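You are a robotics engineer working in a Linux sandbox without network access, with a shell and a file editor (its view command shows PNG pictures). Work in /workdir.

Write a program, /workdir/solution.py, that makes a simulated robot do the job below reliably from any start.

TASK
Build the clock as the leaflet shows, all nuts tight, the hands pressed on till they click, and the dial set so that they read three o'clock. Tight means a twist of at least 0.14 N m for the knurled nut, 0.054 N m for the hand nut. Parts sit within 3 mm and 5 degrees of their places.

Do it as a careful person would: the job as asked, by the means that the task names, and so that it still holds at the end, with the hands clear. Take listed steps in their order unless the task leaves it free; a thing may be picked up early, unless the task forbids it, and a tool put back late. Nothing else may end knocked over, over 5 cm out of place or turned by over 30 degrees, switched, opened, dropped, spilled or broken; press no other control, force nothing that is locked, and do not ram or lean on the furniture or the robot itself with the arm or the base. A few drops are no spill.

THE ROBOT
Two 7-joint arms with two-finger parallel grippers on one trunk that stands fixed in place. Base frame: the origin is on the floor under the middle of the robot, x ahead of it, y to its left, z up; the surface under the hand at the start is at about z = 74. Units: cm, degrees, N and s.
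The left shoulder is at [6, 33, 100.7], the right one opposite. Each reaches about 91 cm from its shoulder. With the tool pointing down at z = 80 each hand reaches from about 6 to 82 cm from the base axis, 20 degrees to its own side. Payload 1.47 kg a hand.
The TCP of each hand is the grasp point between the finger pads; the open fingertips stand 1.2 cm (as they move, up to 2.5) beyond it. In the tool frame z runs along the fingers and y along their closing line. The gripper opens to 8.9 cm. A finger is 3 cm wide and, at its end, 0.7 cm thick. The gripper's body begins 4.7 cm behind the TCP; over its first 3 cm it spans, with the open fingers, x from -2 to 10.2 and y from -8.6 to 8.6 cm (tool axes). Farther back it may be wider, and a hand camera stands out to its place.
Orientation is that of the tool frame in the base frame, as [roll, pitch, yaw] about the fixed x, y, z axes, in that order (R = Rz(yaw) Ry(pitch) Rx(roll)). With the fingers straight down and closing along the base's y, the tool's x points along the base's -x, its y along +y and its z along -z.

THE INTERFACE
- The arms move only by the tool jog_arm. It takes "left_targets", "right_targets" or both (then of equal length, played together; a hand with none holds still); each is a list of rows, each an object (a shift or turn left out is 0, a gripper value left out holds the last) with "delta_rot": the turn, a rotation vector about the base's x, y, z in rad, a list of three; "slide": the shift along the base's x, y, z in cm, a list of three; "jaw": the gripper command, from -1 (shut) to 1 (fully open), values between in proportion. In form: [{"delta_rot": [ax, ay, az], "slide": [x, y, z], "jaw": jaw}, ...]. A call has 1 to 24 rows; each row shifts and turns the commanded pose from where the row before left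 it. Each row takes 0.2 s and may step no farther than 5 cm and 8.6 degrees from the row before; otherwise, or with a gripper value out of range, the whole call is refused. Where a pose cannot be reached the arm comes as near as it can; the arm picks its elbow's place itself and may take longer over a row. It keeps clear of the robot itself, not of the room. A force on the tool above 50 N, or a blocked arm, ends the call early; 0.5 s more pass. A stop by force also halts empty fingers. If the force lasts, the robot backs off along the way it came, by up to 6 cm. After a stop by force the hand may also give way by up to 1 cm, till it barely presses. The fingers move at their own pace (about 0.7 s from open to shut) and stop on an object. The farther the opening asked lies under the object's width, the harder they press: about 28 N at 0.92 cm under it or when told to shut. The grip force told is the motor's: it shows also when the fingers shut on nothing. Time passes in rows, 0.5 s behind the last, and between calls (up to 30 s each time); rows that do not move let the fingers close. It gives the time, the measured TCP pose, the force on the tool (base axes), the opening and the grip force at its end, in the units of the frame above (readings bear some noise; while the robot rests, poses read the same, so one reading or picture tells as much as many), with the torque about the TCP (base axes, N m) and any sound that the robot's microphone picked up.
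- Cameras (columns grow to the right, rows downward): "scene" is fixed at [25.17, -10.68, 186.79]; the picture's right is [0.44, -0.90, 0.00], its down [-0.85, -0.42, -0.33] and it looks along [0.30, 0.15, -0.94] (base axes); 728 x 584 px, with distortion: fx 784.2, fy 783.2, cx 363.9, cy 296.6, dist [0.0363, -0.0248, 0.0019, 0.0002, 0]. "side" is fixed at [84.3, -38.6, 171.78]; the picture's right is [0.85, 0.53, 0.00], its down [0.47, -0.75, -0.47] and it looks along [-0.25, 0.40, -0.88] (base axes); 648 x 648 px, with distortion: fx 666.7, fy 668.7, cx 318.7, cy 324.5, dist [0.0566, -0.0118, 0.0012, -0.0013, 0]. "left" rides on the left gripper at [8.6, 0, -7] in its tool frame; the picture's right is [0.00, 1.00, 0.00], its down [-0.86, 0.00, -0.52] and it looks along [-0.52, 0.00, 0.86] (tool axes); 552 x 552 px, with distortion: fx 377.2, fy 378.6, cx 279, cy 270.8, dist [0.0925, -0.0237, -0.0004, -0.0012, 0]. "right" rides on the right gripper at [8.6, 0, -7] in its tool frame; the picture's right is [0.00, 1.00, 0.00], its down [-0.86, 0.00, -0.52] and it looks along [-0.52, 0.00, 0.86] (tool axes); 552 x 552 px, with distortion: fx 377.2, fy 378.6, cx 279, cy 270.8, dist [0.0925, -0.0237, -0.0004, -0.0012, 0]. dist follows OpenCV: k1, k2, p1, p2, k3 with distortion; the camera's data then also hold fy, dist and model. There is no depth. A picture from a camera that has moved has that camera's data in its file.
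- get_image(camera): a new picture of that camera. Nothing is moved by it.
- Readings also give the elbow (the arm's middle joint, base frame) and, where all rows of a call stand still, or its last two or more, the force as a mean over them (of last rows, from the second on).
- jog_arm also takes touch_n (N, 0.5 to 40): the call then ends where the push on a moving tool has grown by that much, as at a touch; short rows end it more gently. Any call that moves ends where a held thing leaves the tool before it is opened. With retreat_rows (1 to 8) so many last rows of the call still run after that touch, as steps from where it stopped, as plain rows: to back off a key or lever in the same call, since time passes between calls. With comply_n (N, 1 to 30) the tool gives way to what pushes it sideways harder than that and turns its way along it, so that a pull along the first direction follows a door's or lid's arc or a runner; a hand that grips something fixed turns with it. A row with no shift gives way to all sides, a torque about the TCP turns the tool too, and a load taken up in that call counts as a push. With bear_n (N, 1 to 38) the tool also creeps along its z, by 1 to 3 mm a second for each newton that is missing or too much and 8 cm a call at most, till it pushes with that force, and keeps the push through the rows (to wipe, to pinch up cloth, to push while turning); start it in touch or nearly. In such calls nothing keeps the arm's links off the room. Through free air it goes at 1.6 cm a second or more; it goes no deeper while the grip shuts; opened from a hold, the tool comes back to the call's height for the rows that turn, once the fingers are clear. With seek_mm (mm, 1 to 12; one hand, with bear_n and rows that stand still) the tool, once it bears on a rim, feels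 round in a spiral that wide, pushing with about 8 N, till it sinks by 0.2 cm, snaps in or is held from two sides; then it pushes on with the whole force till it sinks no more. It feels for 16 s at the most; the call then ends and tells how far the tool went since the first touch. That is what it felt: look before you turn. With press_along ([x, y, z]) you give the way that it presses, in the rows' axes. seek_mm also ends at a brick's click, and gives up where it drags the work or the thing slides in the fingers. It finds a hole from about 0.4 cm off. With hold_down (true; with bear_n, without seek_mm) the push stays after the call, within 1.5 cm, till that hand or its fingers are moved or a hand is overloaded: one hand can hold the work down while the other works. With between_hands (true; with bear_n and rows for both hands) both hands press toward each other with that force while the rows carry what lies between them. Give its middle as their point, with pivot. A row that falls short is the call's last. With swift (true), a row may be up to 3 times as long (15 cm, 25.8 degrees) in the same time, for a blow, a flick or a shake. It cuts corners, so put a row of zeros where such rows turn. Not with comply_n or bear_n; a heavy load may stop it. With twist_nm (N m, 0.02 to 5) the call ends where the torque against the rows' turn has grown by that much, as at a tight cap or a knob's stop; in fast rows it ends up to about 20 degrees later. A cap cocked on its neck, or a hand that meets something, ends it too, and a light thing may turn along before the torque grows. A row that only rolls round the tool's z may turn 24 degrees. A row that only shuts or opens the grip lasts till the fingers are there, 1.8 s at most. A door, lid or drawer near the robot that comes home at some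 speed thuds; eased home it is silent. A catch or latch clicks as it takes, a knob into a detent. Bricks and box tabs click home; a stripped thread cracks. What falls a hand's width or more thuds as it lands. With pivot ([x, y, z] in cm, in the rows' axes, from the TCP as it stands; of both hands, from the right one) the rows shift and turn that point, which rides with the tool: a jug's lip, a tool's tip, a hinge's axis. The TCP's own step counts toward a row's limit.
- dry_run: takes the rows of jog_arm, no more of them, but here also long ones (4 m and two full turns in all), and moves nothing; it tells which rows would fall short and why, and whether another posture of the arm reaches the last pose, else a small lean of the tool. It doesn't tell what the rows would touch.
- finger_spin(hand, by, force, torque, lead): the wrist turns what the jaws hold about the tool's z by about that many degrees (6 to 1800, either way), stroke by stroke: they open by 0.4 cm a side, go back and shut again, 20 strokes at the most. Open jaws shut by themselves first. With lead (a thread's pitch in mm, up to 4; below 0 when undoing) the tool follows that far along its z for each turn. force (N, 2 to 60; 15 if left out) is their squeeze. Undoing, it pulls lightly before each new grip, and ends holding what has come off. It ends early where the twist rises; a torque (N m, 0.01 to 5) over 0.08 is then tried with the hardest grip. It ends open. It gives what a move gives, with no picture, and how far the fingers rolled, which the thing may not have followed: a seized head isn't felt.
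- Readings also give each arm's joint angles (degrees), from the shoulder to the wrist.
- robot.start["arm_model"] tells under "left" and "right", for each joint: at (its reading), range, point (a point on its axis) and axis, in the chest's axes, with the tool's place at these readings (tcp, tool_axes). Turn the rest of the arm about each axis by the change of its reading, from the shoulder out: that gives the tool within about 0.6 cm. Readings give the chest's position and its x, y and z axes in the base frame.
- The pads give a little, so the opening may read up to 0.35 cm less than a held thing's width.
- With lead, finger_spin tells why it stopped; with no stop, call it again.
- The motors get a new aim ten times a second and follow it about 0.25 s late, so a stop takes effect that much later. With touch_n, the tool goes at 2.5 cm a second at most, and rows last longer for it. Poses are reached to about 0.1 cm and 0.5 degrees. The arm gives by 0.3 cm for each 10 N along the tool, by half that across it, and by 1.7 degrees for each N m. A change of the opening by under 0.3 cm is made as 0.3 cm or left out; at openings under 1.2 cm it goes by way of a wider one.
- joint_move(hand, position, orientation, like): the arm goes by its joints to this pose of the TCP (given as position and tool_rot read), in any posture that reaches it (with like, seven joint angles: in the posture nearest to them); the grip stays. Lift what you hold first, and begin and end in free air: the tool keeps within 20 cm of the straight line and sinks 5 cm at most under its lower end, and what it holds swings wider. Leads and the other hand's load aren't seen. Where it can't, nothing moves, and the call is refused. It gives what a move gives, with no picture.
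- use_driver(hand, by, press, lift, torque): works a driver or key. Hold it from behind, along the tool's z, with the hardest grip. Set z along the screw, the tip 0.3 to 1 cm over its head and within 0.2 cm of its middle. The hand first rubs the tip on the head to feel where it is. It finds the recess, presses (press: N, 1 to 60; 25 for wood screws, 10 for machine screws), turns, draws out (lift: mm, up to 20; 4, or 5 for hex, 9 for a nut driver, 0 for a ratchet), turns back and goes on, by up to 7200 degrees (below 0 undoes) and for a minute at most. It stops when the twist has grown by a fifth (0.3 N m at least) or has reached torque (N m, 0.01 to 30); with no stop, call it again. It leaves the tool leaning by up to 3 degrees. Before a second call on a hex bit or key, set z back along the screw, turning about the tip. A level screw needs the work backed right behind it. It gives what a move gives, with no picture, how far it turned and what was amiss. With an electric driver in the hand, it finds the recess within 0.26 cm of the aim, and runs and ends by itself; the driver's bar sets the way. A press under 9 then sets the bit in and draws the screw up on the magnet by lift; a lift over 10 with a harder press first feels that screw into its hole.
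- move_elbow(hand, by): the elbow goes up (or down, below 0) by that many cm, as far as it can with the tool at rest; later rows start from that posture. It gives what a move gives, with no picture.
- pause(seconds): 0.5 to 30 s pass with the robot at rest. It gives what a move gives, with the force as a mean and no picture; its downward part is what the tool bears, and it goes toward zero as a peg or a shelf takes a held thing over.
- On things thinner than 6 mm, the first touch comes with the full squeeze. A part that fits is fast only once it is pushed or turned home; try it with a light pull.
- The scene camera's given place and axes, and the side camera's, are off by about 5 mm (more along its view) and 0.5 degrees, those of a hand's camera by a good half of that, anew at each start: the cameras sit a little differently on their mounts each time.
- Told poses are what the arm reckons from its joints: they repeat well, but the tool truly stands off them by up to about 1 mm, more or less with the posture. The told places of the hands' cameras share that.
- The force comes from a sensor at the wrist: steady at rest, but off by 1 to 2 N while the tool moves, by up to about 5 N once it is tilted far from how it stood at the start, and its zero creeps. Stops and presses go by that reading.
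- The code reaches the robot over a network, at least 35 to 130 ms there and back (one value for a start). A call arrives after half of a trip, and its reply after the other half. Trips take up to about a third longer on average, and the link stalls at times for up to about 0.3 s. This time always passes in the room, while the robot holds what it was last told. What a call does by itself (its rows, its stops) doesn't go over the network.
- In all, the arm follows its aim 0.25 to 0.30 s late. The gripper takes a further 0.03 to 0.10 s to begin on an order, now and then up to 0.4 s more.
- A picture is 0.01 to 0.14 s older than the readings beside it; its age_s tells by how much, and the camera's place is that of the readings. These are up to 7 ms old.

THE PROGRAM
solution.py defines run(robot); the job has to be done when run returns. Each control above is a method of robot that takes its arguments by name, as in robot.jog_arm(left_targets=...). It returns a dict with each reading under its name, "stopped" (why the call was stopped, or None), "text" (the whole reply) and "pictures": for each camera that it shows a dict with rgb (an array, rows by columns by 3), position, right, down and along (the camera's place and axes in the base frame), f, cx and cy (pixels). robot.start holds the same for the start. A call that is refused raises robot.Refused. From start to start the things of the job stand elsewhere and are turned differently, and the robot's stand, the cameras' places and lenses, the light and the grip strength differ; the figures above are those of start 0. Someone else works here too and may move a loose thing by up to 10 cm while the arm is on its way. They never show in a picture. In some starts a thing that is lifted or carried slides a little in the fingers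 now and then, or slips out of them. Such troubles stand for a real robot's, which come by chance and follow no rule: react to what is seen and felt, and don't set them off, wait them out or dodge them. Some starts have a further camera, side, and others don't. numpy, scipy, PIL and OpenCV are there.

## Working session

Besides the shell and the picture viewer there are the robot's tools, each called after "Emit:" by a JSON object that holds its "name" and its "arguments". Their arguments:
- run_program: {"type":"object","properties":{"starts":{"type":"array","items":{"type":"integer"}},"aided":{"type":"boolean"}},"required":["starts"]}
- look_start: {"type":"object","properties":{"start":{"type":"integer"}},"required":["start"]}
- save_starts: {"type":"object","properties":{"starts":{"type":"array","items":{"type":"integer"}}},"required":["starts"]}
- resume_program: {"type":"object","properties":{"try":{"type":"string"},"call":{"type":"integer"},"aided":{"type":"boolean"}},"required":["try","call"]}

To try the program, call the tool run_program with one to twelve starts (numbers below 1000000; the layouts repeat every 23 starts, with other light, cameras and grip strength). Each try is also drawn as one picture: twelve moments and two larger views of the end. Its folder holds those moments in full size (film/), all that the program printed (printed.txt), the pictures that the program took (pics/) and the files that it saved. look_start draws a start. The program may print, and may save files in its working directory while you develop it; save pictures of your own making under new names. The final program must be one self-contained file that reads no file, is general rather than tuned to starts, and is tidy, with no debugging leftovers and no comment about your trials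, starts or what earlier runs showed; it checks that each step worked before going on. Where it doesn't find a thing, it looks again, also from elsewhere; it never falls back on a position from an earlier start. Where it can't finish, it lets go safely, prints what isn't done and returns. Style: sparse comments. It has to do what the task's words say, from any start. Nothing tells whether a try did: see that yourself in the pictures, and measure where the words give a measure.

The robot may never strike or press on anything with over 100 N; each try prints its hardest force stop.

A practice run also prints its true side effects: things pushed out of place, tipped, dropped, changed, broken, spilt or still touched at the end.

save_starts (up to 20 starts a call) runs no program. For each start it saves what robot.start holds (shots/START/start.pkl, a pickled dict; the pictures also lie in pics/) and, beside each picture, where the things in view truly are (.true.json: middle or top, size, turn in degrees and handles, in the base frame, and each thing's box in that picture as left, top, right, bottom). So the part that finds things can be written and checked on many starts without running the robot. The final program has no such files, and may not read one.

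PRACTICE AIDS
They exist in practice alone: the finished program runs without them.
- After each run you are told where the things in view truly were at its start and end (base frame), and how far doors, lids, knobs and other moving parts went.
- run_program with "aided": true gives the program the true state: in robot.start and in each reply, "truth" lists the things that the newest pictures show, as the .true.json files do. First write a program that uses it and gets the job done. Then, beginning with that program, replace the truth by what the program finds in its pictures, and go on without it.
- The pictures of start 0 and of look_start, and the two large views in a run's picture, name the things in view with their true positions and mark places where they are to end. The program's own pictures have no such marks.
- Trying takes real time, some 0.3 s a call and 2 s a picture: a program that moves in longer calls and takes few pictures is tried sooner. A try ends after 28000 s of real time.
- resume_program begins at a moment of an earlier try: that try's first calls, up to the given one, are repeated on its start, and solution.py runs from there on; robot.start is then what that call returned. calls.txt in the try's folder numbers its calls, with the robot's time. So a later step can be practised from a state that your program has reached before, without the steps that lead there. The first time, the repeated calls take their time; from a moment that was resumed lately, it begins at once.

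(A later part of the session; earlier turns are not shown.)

```bash
cd /workdir; ls; ls dev dev/src dev/old; wc -l dev/src/*.py; cat dev/cfg.json
```

```text
dev
pics
runs
shots
solution.py
start0
view
dev:
__pycache__
arms221.pkl
bell.pkl
bench.py
build.sh
c1.py
c2.py
c3.py
cal.pkl
cal0.pkl
cal1.pkl
cal20r.pkl
cam.py
cfg.json
clock.py
clocks.pkl
clocks.py
col.pkl
collect.py
data.py
e1.py
e10.py
e11.py
e12.py
e13.py
e14.py
e2.py
e3.py
e4.py
e5.py
e6.py
e7.py
e8.py
e9.py
ed.py
eng0.py
exp1.py
g.sh
hook.py
index.pkl
kin.py
layruns.json
leaf.py
lib0.py
lv.py
m1.py
m2.py
m3.py
m4.py
o1.txt
o2.txt
old
q.py
q2.py
refit0.pkl
refit1.pkl
reports.py
rf.py
rv.py
sb.py
sheet.py
slides.pkl
src
stock
surveys.py
t1.py
t10.py
t11.py
t12.py
t13.py
t14.py
t15.py
t16.py
t17.py
t18.py
t19.py
t2.py
t20.py
t21.py
t22.py
t3.py
t4.py
t5.py
t6.py
t7.py
t8.py
t9.py
tk.sh
topp.pkl
tr.sh
tracks.py
truth.py
ts.py
u1.py
u10.py
u2.py
u3.py
u4.py
u5.py
u6.py
u7.py
u8.py
u9.py
v1.py
v10.py
v11.py
v12.py
v13.py
v14.py
v15.py
v16.py
v17.py
v18.py
v19.py
v2.py
v20.py
v3.py
v4.py
v5.py
v6.py
v7.py
v8.py
v9.py
vt.py
w1.py
w10.py
w11.py
w12.py
w13.py
w14.py
w15.py
w16.py
w17.py
w18.py
w19.py
w2.py
w20.py
w21.py
w22.py
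w23.py
w24.py
w25.py
w26.py
w27.py
w28.py
w29.py
w3.py
w30.py
w31.py
w32.py
w33.py
w34.py
w35.py
w36.py
w37.py
w38.py
w4.py
w5.py
w6.py
w7.py
w8.py
w9.py
x1.py
x2.py
xp.py

dev/old:
clock026.py
clock_014.py
final_023.py
final_030.py
final_032.py
src_014
src_016
src_018
v025
v026
v027
v030
v032

dev/src:
a_base.py
b_shapes.py
c_vision.py
d_find.py
e_arm.py
f_plan.py
g_job.py
    85 dev/src/a_base.py
   339 dev/src/b_shapes.py
   246 dev/src/c_vision.py
   462 dev/src/d_find.py
   232 dev/src/e_arm.py
   224 dev/src/f_plan.py
   707 dev/src/g_job.py
  2295 total
```

```bash
cd /workdir/dev; cat src/d_find.py
```

```text
# ---------------------------------------------------------------- finding things

BOARD_TOP, REST_TOP = TABLE + 1.0, TABLE + 1.4
LARGE = ("plinth", "board", "front plate", "chapter ring")
HUBS = ("barrel", "centre wheel", "copper wheel", "escape wheel", "anchor")
HANDS = ("hour hand", "minute hand")
NUTS = ("knurled nut", "hand nut")
POINTERS = ("anchor", *HANDS)
SEEN, SURE = 0.22, 0.5
CELL_XS, CELL_YS = np.arange(26.0, 100), np.arange(-76.0, 77)
CELLS = grid(CELL_XS, CELL_YS)


@dataclass(eq=False)
class Thing:
    kind: str
    pose: np.ndarray
    score: float = 1.0
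    astray: bool = False    # lying on the clock or leaning on something, at whatever height

    @property
    def shape(self):
        return SHAPES[self.kind]

    @property
    def middle(self):
        return apply(self.pose, self.shape.middle)

    @property
    def puzzling(self):
        """Whether it takes views from two sides to tell how the thing lies."""
        return self.kind in POINTERS or tilt(self.pose) > 25 or self.score < SURE or self.astray

    def credit(self):
        """The score, less for an attitude in which things seldom lie."""
        return self.score - np.interp(tilt(self.pose), (20, 90, 150), (0, 0.02, 0.08 if self.kind in HUBS + NUTS else 0.03))

    def cloud(self):
        return apply(self.pose, self.shape.cloud)

    def pieces(self):
        """The cloud in convex pieces."""
        if self.kind == "plinth":
            return [self.cloud()[self.shape.cloud[:, 2] < 2.5]]
        if self.kind != "chapter ring":
            return [self.cloud()]
        bearings = np.degrees(np.arctan2(self.shape.cloud[:, 1], self.shape.cloud[:, 0]))
        return [self.cloud()[np.abs(wrap(bearings - middle)) < 18] for middle in range(0, 360, 30)]

    def resembles(self, other):
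        return (self.kind == other.kind and np.linalg.norm(self.middle - other.middle) < 1.5
                and abs(tilt(self.pose) - tilt(other.pose)) < 30)

    def covers(self, cells, margin=0.0):
        """Which table cells lie under the thing's outline."""
        hull = ConvexHull(self.cloud()[:, :2]).equations
        return (cells @ hull[:, :2].T + hull[:, 2]).max(1) < margin


def cell_index(points):
    cells = np.round(points[..., :2] - CELLS[0]).astype(int)
    return tuple(np.moveaxis(np.clip(cells, 0, (len(CELL_XS) - 1, len(CELL_YS) - 1)), -1, 0))


def as_map(values):
    return values.reshape(len(CELL_XS), len(CELL_YS))


def morph(mask, operation, size):
    return cv2.morphologyEx(mask.astype(np.uint8), operation, np.ones(np.broadcast_to(size, 2))) > 0


def height_map(cloud):
    heights = np.full((len(CELL_XS), len(CELL_YS)), TABLE, np.float32)
    np.maximum.at(heights, cell_index(cloud), cloud[:, 2])
    return heights


def at_rest(shape, pose):
    """The pose tipped about the shape's middle till it can lie like that on a flat top; None if that is far."""
    lean = tilt(pose)
    rest = min([0] + [tilt(attitude) for attitude in shape.attitudes], key=lambda rest: abs(rest - lean))
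    if abs(rest - lean) > (10 if rest else 20):
        return None
    hinge = np.cross(Z, pose[:3, 2])
    middle = frame(apply(pose, shape.middle))
    return middle @ turn(hinge / (np.linalg.norm(hinge) + 1e-12), rest - lean) @ inverse(middle) @ pose


def laid(shape, attitude, yaws):
    """Poses at these yaws with the shape's middle over the origin and its lowest point at height 0."""
    x, y, _ = apply(attitude, shape.middle)
    rest = shift(-x, -y, -apply(attitude, shape.cloud)[:, 2].min()) @ attitude
    return np.array([turn(Z, yaw) @ rest for yaw in yaws])


def material_share(views, points, colour, grain):
    total, count = np.zeros(len(points)), np.zeros(len(points))
    for view in views:
        shares, seen = view.shares_at(points, view.level_for(points.mean(0), grain))
        total += shares[:, colour] * seen
        count += seen
    return total / np.maximum(count, 1)


def best_yaw(shape, pose, views, yaws, grain):
    poses = np.array([pose @ turn(Z, yaw) for yaw in yaws])
    return poses[agreement(shape, poses, views, grain).argmax()]


def dial_yaw(pose, views):
    """Turns the ring's pose till the holes match and its y axis points at the red twelve."""
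    shape = SHAPES["chapter ring"]
    pose = best_yaw(shape, pose, windows(shape, pose, views), np.arange(0, 180, 1.0), 0.12)
    numeral = np.pad(grid(span(-0.5, 0.5, 0.1), span(4.1, 4.9, 0.1)), ((0, 0), (0, 1)), constant_values=0.3)

    def redness(candidate):
        colours = np.log(np.vstack([view.colours_at(apply(candidate, numeral)) for view in views]) + 8.0)
        return np.mean(colours[:, 0] - colours[:, 1]) if len(colours) else -np.inf

    return max((pose, pose @ turn(Z, 180)), key=redness)


def numerals_off(pose, view):
    """By how much the ring's pose must turn, up to half an hour either way, for its hours to fall on the numerals."""
    band = at_height(np.vstack([spokes(240)[:, :2] * radius for radius in span(4.1, 4.9, 0.1)]), 0.3)
    u, v = view.indices(apply(pose, band), 0)
    seen = view.clear[v, u].reshape(-1, 240).all(0)
    if seen.sum() < 60:
        return 0.0
    shade = np.log(view.rgb[v, u, 1] + 8.0).reshape(-1, 240).mean(0)[seen]
    hours = (spokes(240)[seen] @ (1, 1j, 0)) ** 12
    return np.degrees(np.angle((shade.mean() - shade) @ hours)) / 12


def windows(shape, pose, views, margin=1.0):
    """The thing's surroundings in the pictures of the one hand that sees it best: two hands disagree a little."""
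    radius = np.linalg.norm(shape.cloud - shape.middle, axis=1).max() + margin
    parts = [part for view in views if (part := view.window(apply(pose, shape.middle), radius))]
    sides = [[part for part in parts if part.side == side] for side in ("left", "right")]
    return max(sides, key=lambda side: sum(np.count_nonzero(part.clear) for part in side))


def grains_for(kind, pose, views, slack):
    scale = max(view.scale_at(pose[:3, 3]) for view in views)
    finest = max(0.1 if kind in HUBS[:4] else 0.05, 0.75 / scale)
    coarsest = max(2 * finest, SHAPES[kind].grain * min(1.0, 1.5 * slack))
    return [grain for grain in (0.7, 0.4, 0.2, 0.1, 0.05) if finest <= grain <= coarsest]


def tops_under(kind, point, large):
    """The heights on which a thing at this place may be resting."""
    tops = [TABLE, REST_TOP] if kind in LARGE[2:] else [TABLE]
    for thing in large:
        if thing.kind == "board" and kind not in LARGE[:2]:
            margin = max(1.0, SHAPES[kind].radius)
            if thing.covers(point[None, :2], -margin)[0]:
                return [BOARD_TOP]
            if thing.covers(point[None, :2], 0.7)[0]:
                tops.append(BOARD_TOP)
    return tops


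def settle(kind, pose, views, tops, slack=1.0):
    """The best fit near a rough pose, resting on one of the tops (None: at any height); lying flat if that fits."""
    shape = SHAPES[kind]
    views = windows(shape, pose, views)
    if not views:
        return Thing(kind, pose, 0.0)
    grains, reach = grains_for(kind, pose, views, slack), 1.5 * shape.grain * slack
    spin = np.degrees(reach / shape.radius) if shape.period else 0
    leaning, level, benefit = [], [], 0.07 if kind in ("bell", *HANDS) else 0.02 + 0.04 / shape.radius
    for top in tops:
        rise = 2 * reach if top is None else 0
        if kind not in LARGE[:2]:
            axes = frame(apply(pose, shape.middle), pose[:3, :3])
            along = reach * np.hypot(pose[0, :3], pose[1, :3]).round(1) + rise * np.abs(pose[2, :3])
            spread = (*along, 9 * slack, 9 * slack, spin if tilt(pose) < 30 or not spin else 15 * slack)
            leaning.append(Thing(kind, *fit(shape, pose, views, spread, grains, axes, top, 0.002), top is None))
        if (rest := at_rest(shape, pose if tilt(pose) < 20 else leaning[-1].pose)) is not None:
            spread = (reach, reach, rise, 0, 0, spin if tilt(pose) < 20 else 4)
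            level.append(Thing(kind, *fit(shape, rest, views, spread, grains, top=top), top is None))
    return max(level + leaning, key=lambda thing: thing.score + benefit * (thing in level))


def flipped(kind, pose, view):
    """The pose end for end and as low as before, with a wheel's disc or a hand's boss seen where it was."""
    shape = SHAPES[kind]
    height = 2.8 if kind == "anchor" else shape.middle[2] + 0.15 * ((kind in NUTS) - (kind in HUBS))
    other = pose @ shift(z=height) @ turn(Y, 180) @ shift(z=-height)
    sight = apply(pose, height * Z) - view.pose[:3, 3]
    rise = apply(pose, shape.hull)[:, 2].min() - apply(other, shape.hull)[:, 2].min()
    return frame(sight * rise / sight[2]) @ other


def collar_shows(nut, views):
    """Whether a nut that lies flat is upside down: its proper top is plain."""
    rings = Shape(STEEL, (0, 0, 0), 1.0)
    for inside in (0, 0.08):
        rings.rim(COLLARS[nut.kind] - inside, nut.shape.middle[2] - 0.05, STEEL, 2.0, shading=1)
    return agreement(rings, frame(nut.middle)[None], windows(nut.shape, nut.pose, views), 0.05)[0] > 0.085


def likeliest(things, views):
    """The best of several fits at one spot; a fit that leaves some of its colour uncovered counts for less."""
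    if len(things) == 1:
        return things[0]
    views = windows(things[0].shape, things[0].pose, views, 1.5)

    def uncovered(thing):
        outside, total = 0.0, 1.0
        for view in views:
            covered = np.zeros_like(view.clear)
            covered[tuple(view.indices(thing.cloud(), 0)[::-1])] = 1
            covered = cv2.dilate(covered, np.ones([int(0.6 * view.scale_at(thing.middle)) | 1] * 2))
            colour = (view.maps(0)[2][..., thing.shape.colour] > 128) & (view.clear > 0)
            outside, total = outside + np.count_nonzero(colour > covered), total + np.count_nonzero(colour)
        return outside / total

    return max(things, key=lambda thing: thing.credit() - 0.45 * uncovered(thing))


def identify(kind, pose, views, tops):
    """Fits a rough pose, trying the turns that a rough search may have confused."""
    shape = SHAPES[kind]
    if kind == "plinth":
        pose = settle(kind, settle(kind, pose, views, tops).pose, views, tops, 0.2).pose
        ends = [fit(posts(), pose @ turn(Z, yaw), windows(shape, pose, views), (0.1, 0.1, 0.1, 0, 0, 0.4), (0.2, 0.1))
                for yaw in (0, 180)]
        return settle(kind, max(ends, key=lambda end: end[1])[0], views, tops, 0.2)
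    if kind == "chapter ring":
        return settle(kind, dial_yaw(settle(kind, pose, views, tops).pose, views), views, tops, 0.3)
    views = windows(shape, pose, views, 2.0)
    poses = [pose] if kind in LARGE or not views else [pose, flipped(kind, pose, views[-1])]
    if shape.period and kind not in LARGE:
        sectors = np.split(np.arange(0, 360, 3), 4 if 30 < tilt(pose) < 165 else 1)
        poses = [best_yaw(shape, p, views, yaws, shape.grain) for p in poses for yaws in sectors]
    return likeliest([settle(kind, p, views, tops) for p in poses], views)


def leanings(kind):
    """The attitudes in which a part may lean on something."""
    if kind in LARGE:
        return [turn(Y, lean) for lean in (20, 40, 60) if kind == "chapter ring"]
    return [turn(Y, lean) @ turn(Z, roll) for lean in range(22, 170, 23) for roll in range(0, SHAPES[kind].period or 1, 45)]


def search(kind, views, large, cells=CELLS, toppled=(), keep=3, heights=None):
    """The likeliest poses of a kind of thing over these cells, best first: upright, or in the toppled attitudes.

    It rests beside or on the large things, or else at about the given heights.
    """
    shape = SHAPES[kind]
    if toppled:
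        attitudes = np.vstack([laid(shape, a, range(0, 360, 18)) for a in toppled])
    else:
        step = 360 if kind == "chapter ring" else 130 * shape.grain / shape.radius if kind in LARGE else 15
        attitudes = laid(shape, np.eye(4), np.arange(0, shape.period or 1, step))
    lift = np.mean(attitudes[:, 2, :3] @ shape.middle + attitudes[:, 2, 3])
    radius = {"chapter ring": 4.7, "plinth": 5, "board": 6, "front plate": 1.8}.get(kind)
    probes = np.vstack([spokes(6) * (radius or 0.7), spokes(6, 0.5) * (radius or 0.8 * shape.radius)])
    feet = footholds(kind, large, cells) if heights is None else np.c_[cells, heights]
    if len(feet):
        share = material_share(views, (feet[:, None] + probes + lift * Z).reshape(-1, 3), shape.colour, 0.5)
        feet = feet[share.reshape(-1, 2, 6).mean(2).max(1) > (0.5 if kind in LARGE and not toppled else 0.08)]
    if not len(feet):
        return []
    count = round(0.65 / shape.grain)
    within = (np.arange(count) + 0.5) / count - 0.5
    feet = (feet[:, None] + np.c_[grid(within, within), np.zeros(count ** 2)]).reshape(-1, 3)
    scores = np.zeros((len(feet), len(attitudes)))
    for part in np.array_split(np.arange(len(feet)), scores.size // 20000 + 1):
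        poses = np.repeat(attitudes[None], len(part), 0)
        poses[:, :, :3, 3] += feet[part, None]
        scores[part] = agreement(shape, poses.reshape(-1, 4, 4), views, shape.grain, True).reshape(len(part), -1)
    found, peaks = [], scores.max(1)
    while len(found) < keep and peaks.max() > max(0.1, 0.4 * scores.max()):
        near = (np.linalg.norm(feet - feet[peaks.argmax()], axis=1) < 1.3 + 0.2 * shape.radius) & (peaks > 0)
        peaks[near], local, fits = 0, scores[near], []
        tops = tops_under(kind, feet[near][local.max(1).argmax()], large) if heights is None else [None]
        for _ in range(4 if toppled else 1):
            foot, attitude = np.unravel_index(local.argmax(), local.shape)
            fits.append(identify(kind, frame(feet[near][foot]) @ attitudes[attitude], views, tops))
            local[:, attitudes[:, :3, 2] @ attitudes[attitude, :3, 2] > 0.9] = 0
        found.append(likeliest(fits, views))
    return sorted(found, key=Thing.credit, reverse=True)


def footholds(kind, large, cells):
    """Where a kind of thing may rest: on the table or the board, but not under another large thing."""
    for thing in large:
        if thing.kind not in ("board", kind):
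            cells = cells[~thing.covers(cells, -0.7)]
    heights = np.full(len(cells), TABLE + 0.7 if kind in LARGE[2:] else TABLE)
    for thing in large:
        if thing.kind == "board" != kind:
            heights[thing.covers(cells)] = BOARD_TOP
    return np.c_[cells, heights]


def assign(kinds, candidates):
    """One candidate for each kind, no two at one spot, with the best sum of scores."""
    spots = []
    for thing in sorted(candidates, key=Thing.credit, reverse=True):
        near = [spot for spot in spots if np.linalg.norm((spot[0].middle - thing.middle)[:2])
                < (1.4 if max(tilt(thing.pose), tilt(spot[0].pose)) < 30 else 2.4)]
        if near:
            near[0].append(thing)
        else:
            spots.append([thing])
    best = [[next((t for t in spot if t.kind == kind), None) for spot in spots] for kind in kinds]
    gains = np.array([[max(0, t.credit() - SEEN) ** 2 if t else 0 for t in row] for row in best])
    pairs = zip(*linear_sum_assignment(gains.reshape(len(kinds), len(spots)), maximize=True))
    return [best[row][column] for row, column in pairs if gains[row, column] > 0]


def hemmed_in(thing, views, large):
    """How much a small part's surroundings speak against it: a box's edge can look like a blade, a card's like a hub."""
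    around = thing.middle[:2] + grid(*[np.arange(-7, 7, 0.4)] * 2)
    gaps = cKDTree(thing.cloud()[:, :2]).query(around)[0]
    halo = at_height(around[(gaps > 0.6) & (gaps < 1.4)], thing.middle[2])
    if thing.shape.colour == BLUE:
        return max(0.0, 0.75 - sum(material_share(views, halo, colour, 0.2).mean() for colour in (GREEN, WOOD)))
    explained = np.any([other.covers(halo[:, :2], 0.5) for other in large], 0)
    return max(0.0, 0.6 * np.mean(material_share(views, halo, thing.shape.colour, 0.2) * ~explained) - 0.06)


def take_stock(kinds, views, clock, doubts, handled, within_reach, was_bare):
    """The board and those of the listed parts that the pictures show beside the clock.

    doubts are things that did not stand a closer look; the same kind at the same place counts for less.
    Kinds that were handled may also have fallen onto the plate or the ring.
    """
    def finds(kind, *where, **how):
        things = search(kind, views, large, *where, **how)
        for thing in things:
            thing.score -= 0.12 * sum(thing.resembles(doubt) for doubt in doubts)
            if kind not in LARGE:
                # Print and the table's edge can look like a part; what lies where it was bare before is one.
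                thing.score -= 0.6 * np.mean(~level[cell_index(thing.cloud())])
                thing.score += 0.15 if new.query(thing.middle[:2])[0] < 1.5 else -hemmed_in(thing, views, large)
        return sorted(things, key=Thing.credit, reverse=True)

    large = clock[:1]
    for kind in LARGE[1:]:
        if kind == "board" or kind in kinds:
            large += [thing for thing in finds(kind, keep=2)[:1] if thing.score > 0.3]
    ground = Ground(views, large + clock[1:])
    flat = was_bare | ground.bare | as_map(np.any([thing.covers(CELLS) for thing in large], 0))
    level = ~morph(~flat, cv2.MORPH_OPEN, 9) & ~morph(~flat, cv2.MORPH_OPEN, (25, 1))
    new = cKDTree(ground.low[morph(was_bare, cv2.MORPH_ERODE, 3)[cell_index(ground.low)], :2])
    cells = CELLS[within_reach & level.ravel()]
    views = [view.without(piece for thing in clock for piece in thing.pieces()) for view in views]
    small = [kind for kind in kinds if kind not in LARGE]
    candidates = [thing for kind in dict.fromkeys(small) for thing in finds(kind, cells, keep=3 + small.count(kind))]
    sure = [thing for thing in assign(small, candidates)
            if thing.score > (0.55 if thing.kind in HANDS else 0.42) and tilt(thing.pose) < 25]
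    # The others are looked for in all attitudes, with the sure ones blanked out, and zone by zone lest edges outshine them.
    for thing in sure:
        small.remove(thing.kind)
        cells = cells[cKDTree(thing.cloud()[:, :2]).query(cells)[0] > 0.7]
    views = [view.without(thing.cloud() for thing in sure) for view in views]
    fresh, inland = new.query(cells)[0] < 1.5, morph(level, cv2.MORPH_ERODE, 7)[cell_index(cells)]
    candidates = []
    flats = [(CELLS[thing.covers(CELLS)], thing.middle[2]) for thing in large if thing.kind in LARGE[2:]]
    for kind in dict.fromkeys(small):
        for toppled in ((), SHAPES[kind].attitudes):
            for zone, keep in ((fresh, 3), (inland & ~fresh, min(6, 1 + 2 * len(small))), (~inland & ~fresh, 2)):
                candidates += finds(kind, cells[zone], toppled, keep)
            for over, top in flats if kind in handled else []:
                finds_there = [thing for z in (TABLE, top) for thing in finds(kind, over, toppled, 1, np.full(len(over), z))]
                candidates += [thing for thing in finds_there if thing.score > 0.42]
    return large[1:] + sure + assign(small, candidates)


def search_nearby(thing, views):
    """A clear fit of a part that leans on something near where it was thought to lie, in a list that may be empty."""
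    if len(views) < 2 or not leanings(thing.kind):
        return []
    cells = CELLS[np.linalg.norm(CELLS - thing.middle[:2], axis=1) < 2.3]
    heights = np.full(len(cells), thing.cloud()[:, 2].min() + 0.2)
    found = search(thing.kind, views, [], cells, leanings(thing.kind), 1, heights)
    return [replace(thing, score=thing.score - 0.04) for thing in found if thing.score > 0.4]


def search_astray(kind, views, clock, doubts):
    """A part of this kind that lies somewhere on the clock, or None."""
    cells = CELLS[clock[0].covers(CELLS, 1.0)]
    tops = cv2.morphologyEx(height_map(np.vstack([thing.cloud() for thing in clock])), cv2.MORPH_OPEN, np.ones((3, 3)))
    if kind in LARGE:
        ways = [((), cv2.dilate(tops, np.ones((9, 9))))]
        ways += [(leanings(kind), np.full_like(tops, TABLE + foot)) for foot in (0, 2.45) if leanings(kind)]
    else:
        ways = [((), tops), (SHAPES[kind].attitudes, tops)]
    wheels = [cKDTree(thing.cloud()) for thing in clock if thing.kind in HUBS]
    found = [thing for toppled, heights in ways
             for thing in search(kind, views, [], cells, toppled, 2 if kind in LARGE else 5, heights[cell_index(cells)])
             if not any(thing.resembles(other) for other in clock + doubts)
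             and all(np.mean(wheel.query(thing.cloud())[0] < 0.25) < 0.33 for wheel in wheels)]
    best = max(found, key=Thing.credit, default=None)
    return best if best and best.credit() > 0.24 else None


def fit_clock(pose, fitted, view, load=None):
    """The plinth's pose near a known one, from those edges of it and of the parts on it that are in sight."""
    shape = Shape(BRASS, SHAPES["plinth"].middle, SHAPES["plinth"].radius)
    if load:
        view = view.without(apply(view.tool, piece) for piece in load.pieces())
    uncovered = view
    for thing in fitted[::-1] + [Thing("plinth", np.eye(4))]:
        if thing.kind in LARGE + ("knurled nut",):
            edges = thing.shape.edges.copy()
            edges[:, :12] = (edges[:, :12].reshape(-1, 3) @ thing.pose[:3, :3].T).reshape(-1, 12)
            edges[:, :3] += thing.pose[:3, 3]
            edges[:, 13] *= 1 if thing.kind in LARGE else 0.3
            u, v = view.indices(apply(pose, edges[:, :3]), 0)
            shape.edges = np.vstack([shape.edges, edges[uncovered.clear[v, u] > 0]])
        uncovered = uncovered.without(apply(pose, piece) for piece in thing.pieces())
    start = shift(z=TABLE - pose[2, 3]) @ pose
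    if not len(shape.edges):
        return Thing("plinth", start, 0.0)
    return Thing("plinth", *fit(shape, start, [view], (0.2, 0.2, 0.06, 0, 0, 1.0), (0.2, 0.1, 0.05), trust=0.006))


class Ground:
    """Which table cells are bare, and what stands on it that no known thing explains."""

    def __init__(self, views, things):
        cells = grid(*(np.arange(axis[0], axis[-1] + 1, 0.5) for axis in (CELL_XS, CELL_YS)))
        floor = np.c_[cells, np.full(len(cells), TABLE + 0.3)]
        known = np.vstack([thing.cloud() for thing in things] + [np.zeros((0, 3))])
        sighted, bare, strange, blue = np.zeros((4, len(cells)), bool)
        for view in views:
            shares, seen = view.shares_at(floor, 1)
            explained = np.zeros(view.rgb.shape[:2], np.uint8)
            explained[tuple(view.indices(known, 0)[::-1])] = 1
            explained = cv2.dilate(explained, np.ones((11, 11), np.uint8))
            sighted |= seen
            bare |= seen & (shares[:, GREEN] > 0.5)
            strange |= seen & (explained[tuple(view.indices(floor, 0)[::-1])] == 0)
            blue |= seen & (shares[:, BLUE] > 0.5)
        sighted, bare, strange, blue = (mask.reshape(2 * len(CELL_XS), -1) for mask in (sighted, bare, strange, blue))
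        taken = morph(strange & ~bare, cv2.MORPH_OPEN, 2)
        # Blue patches are taken to be a box that goes on out of sight, other bulky ones a leaning card.
        box = morph(taken & blue, cv2.MORPH_OPEN, 6)
        for _ in range(12):
            box = morph(box, cv2.MORPH_DILATE, 3) & ~bare & (taken | ~sighted)
        taken |= box
        bulky = morph(taken, cv2.MORPH_OPEN, 15) | box
        run = np.zeros(bare.shape)
        for row in range(1, len(run)):
            run[row] = (run[row - 1] + 0.5) * bulky[row]
        heights = np.where(box, 11, np.clip(1.8 * run, REST_TOP - TABLE, 27))
        tops = np.c_[CELLS, TABLE + heights[::2, ::2].ravel()][bulky[::2, ::2].ravel()]
        posts = tops[(tops[:, :2] % 2 == 0).all(1)]
        sides = [posts[posts[:, 2] > z] * (X + Y) + z * Z for z in TABLE + np.arange(2, 26, 3)]
        self.bare = bare[::2, ::2]
        self.low, self.bulky = at_height(cells[(taken & ~bulky).ravel()], REST_TOP), np.vstack([tops, *sides])

    def explain(self, thing):
        """What lies within a thing's outline is that thing."""
        self.low = self.low[cKDTree(thing.cloud()[:, :2]).query(self.low[:, :2])[0] > 0.4]
```

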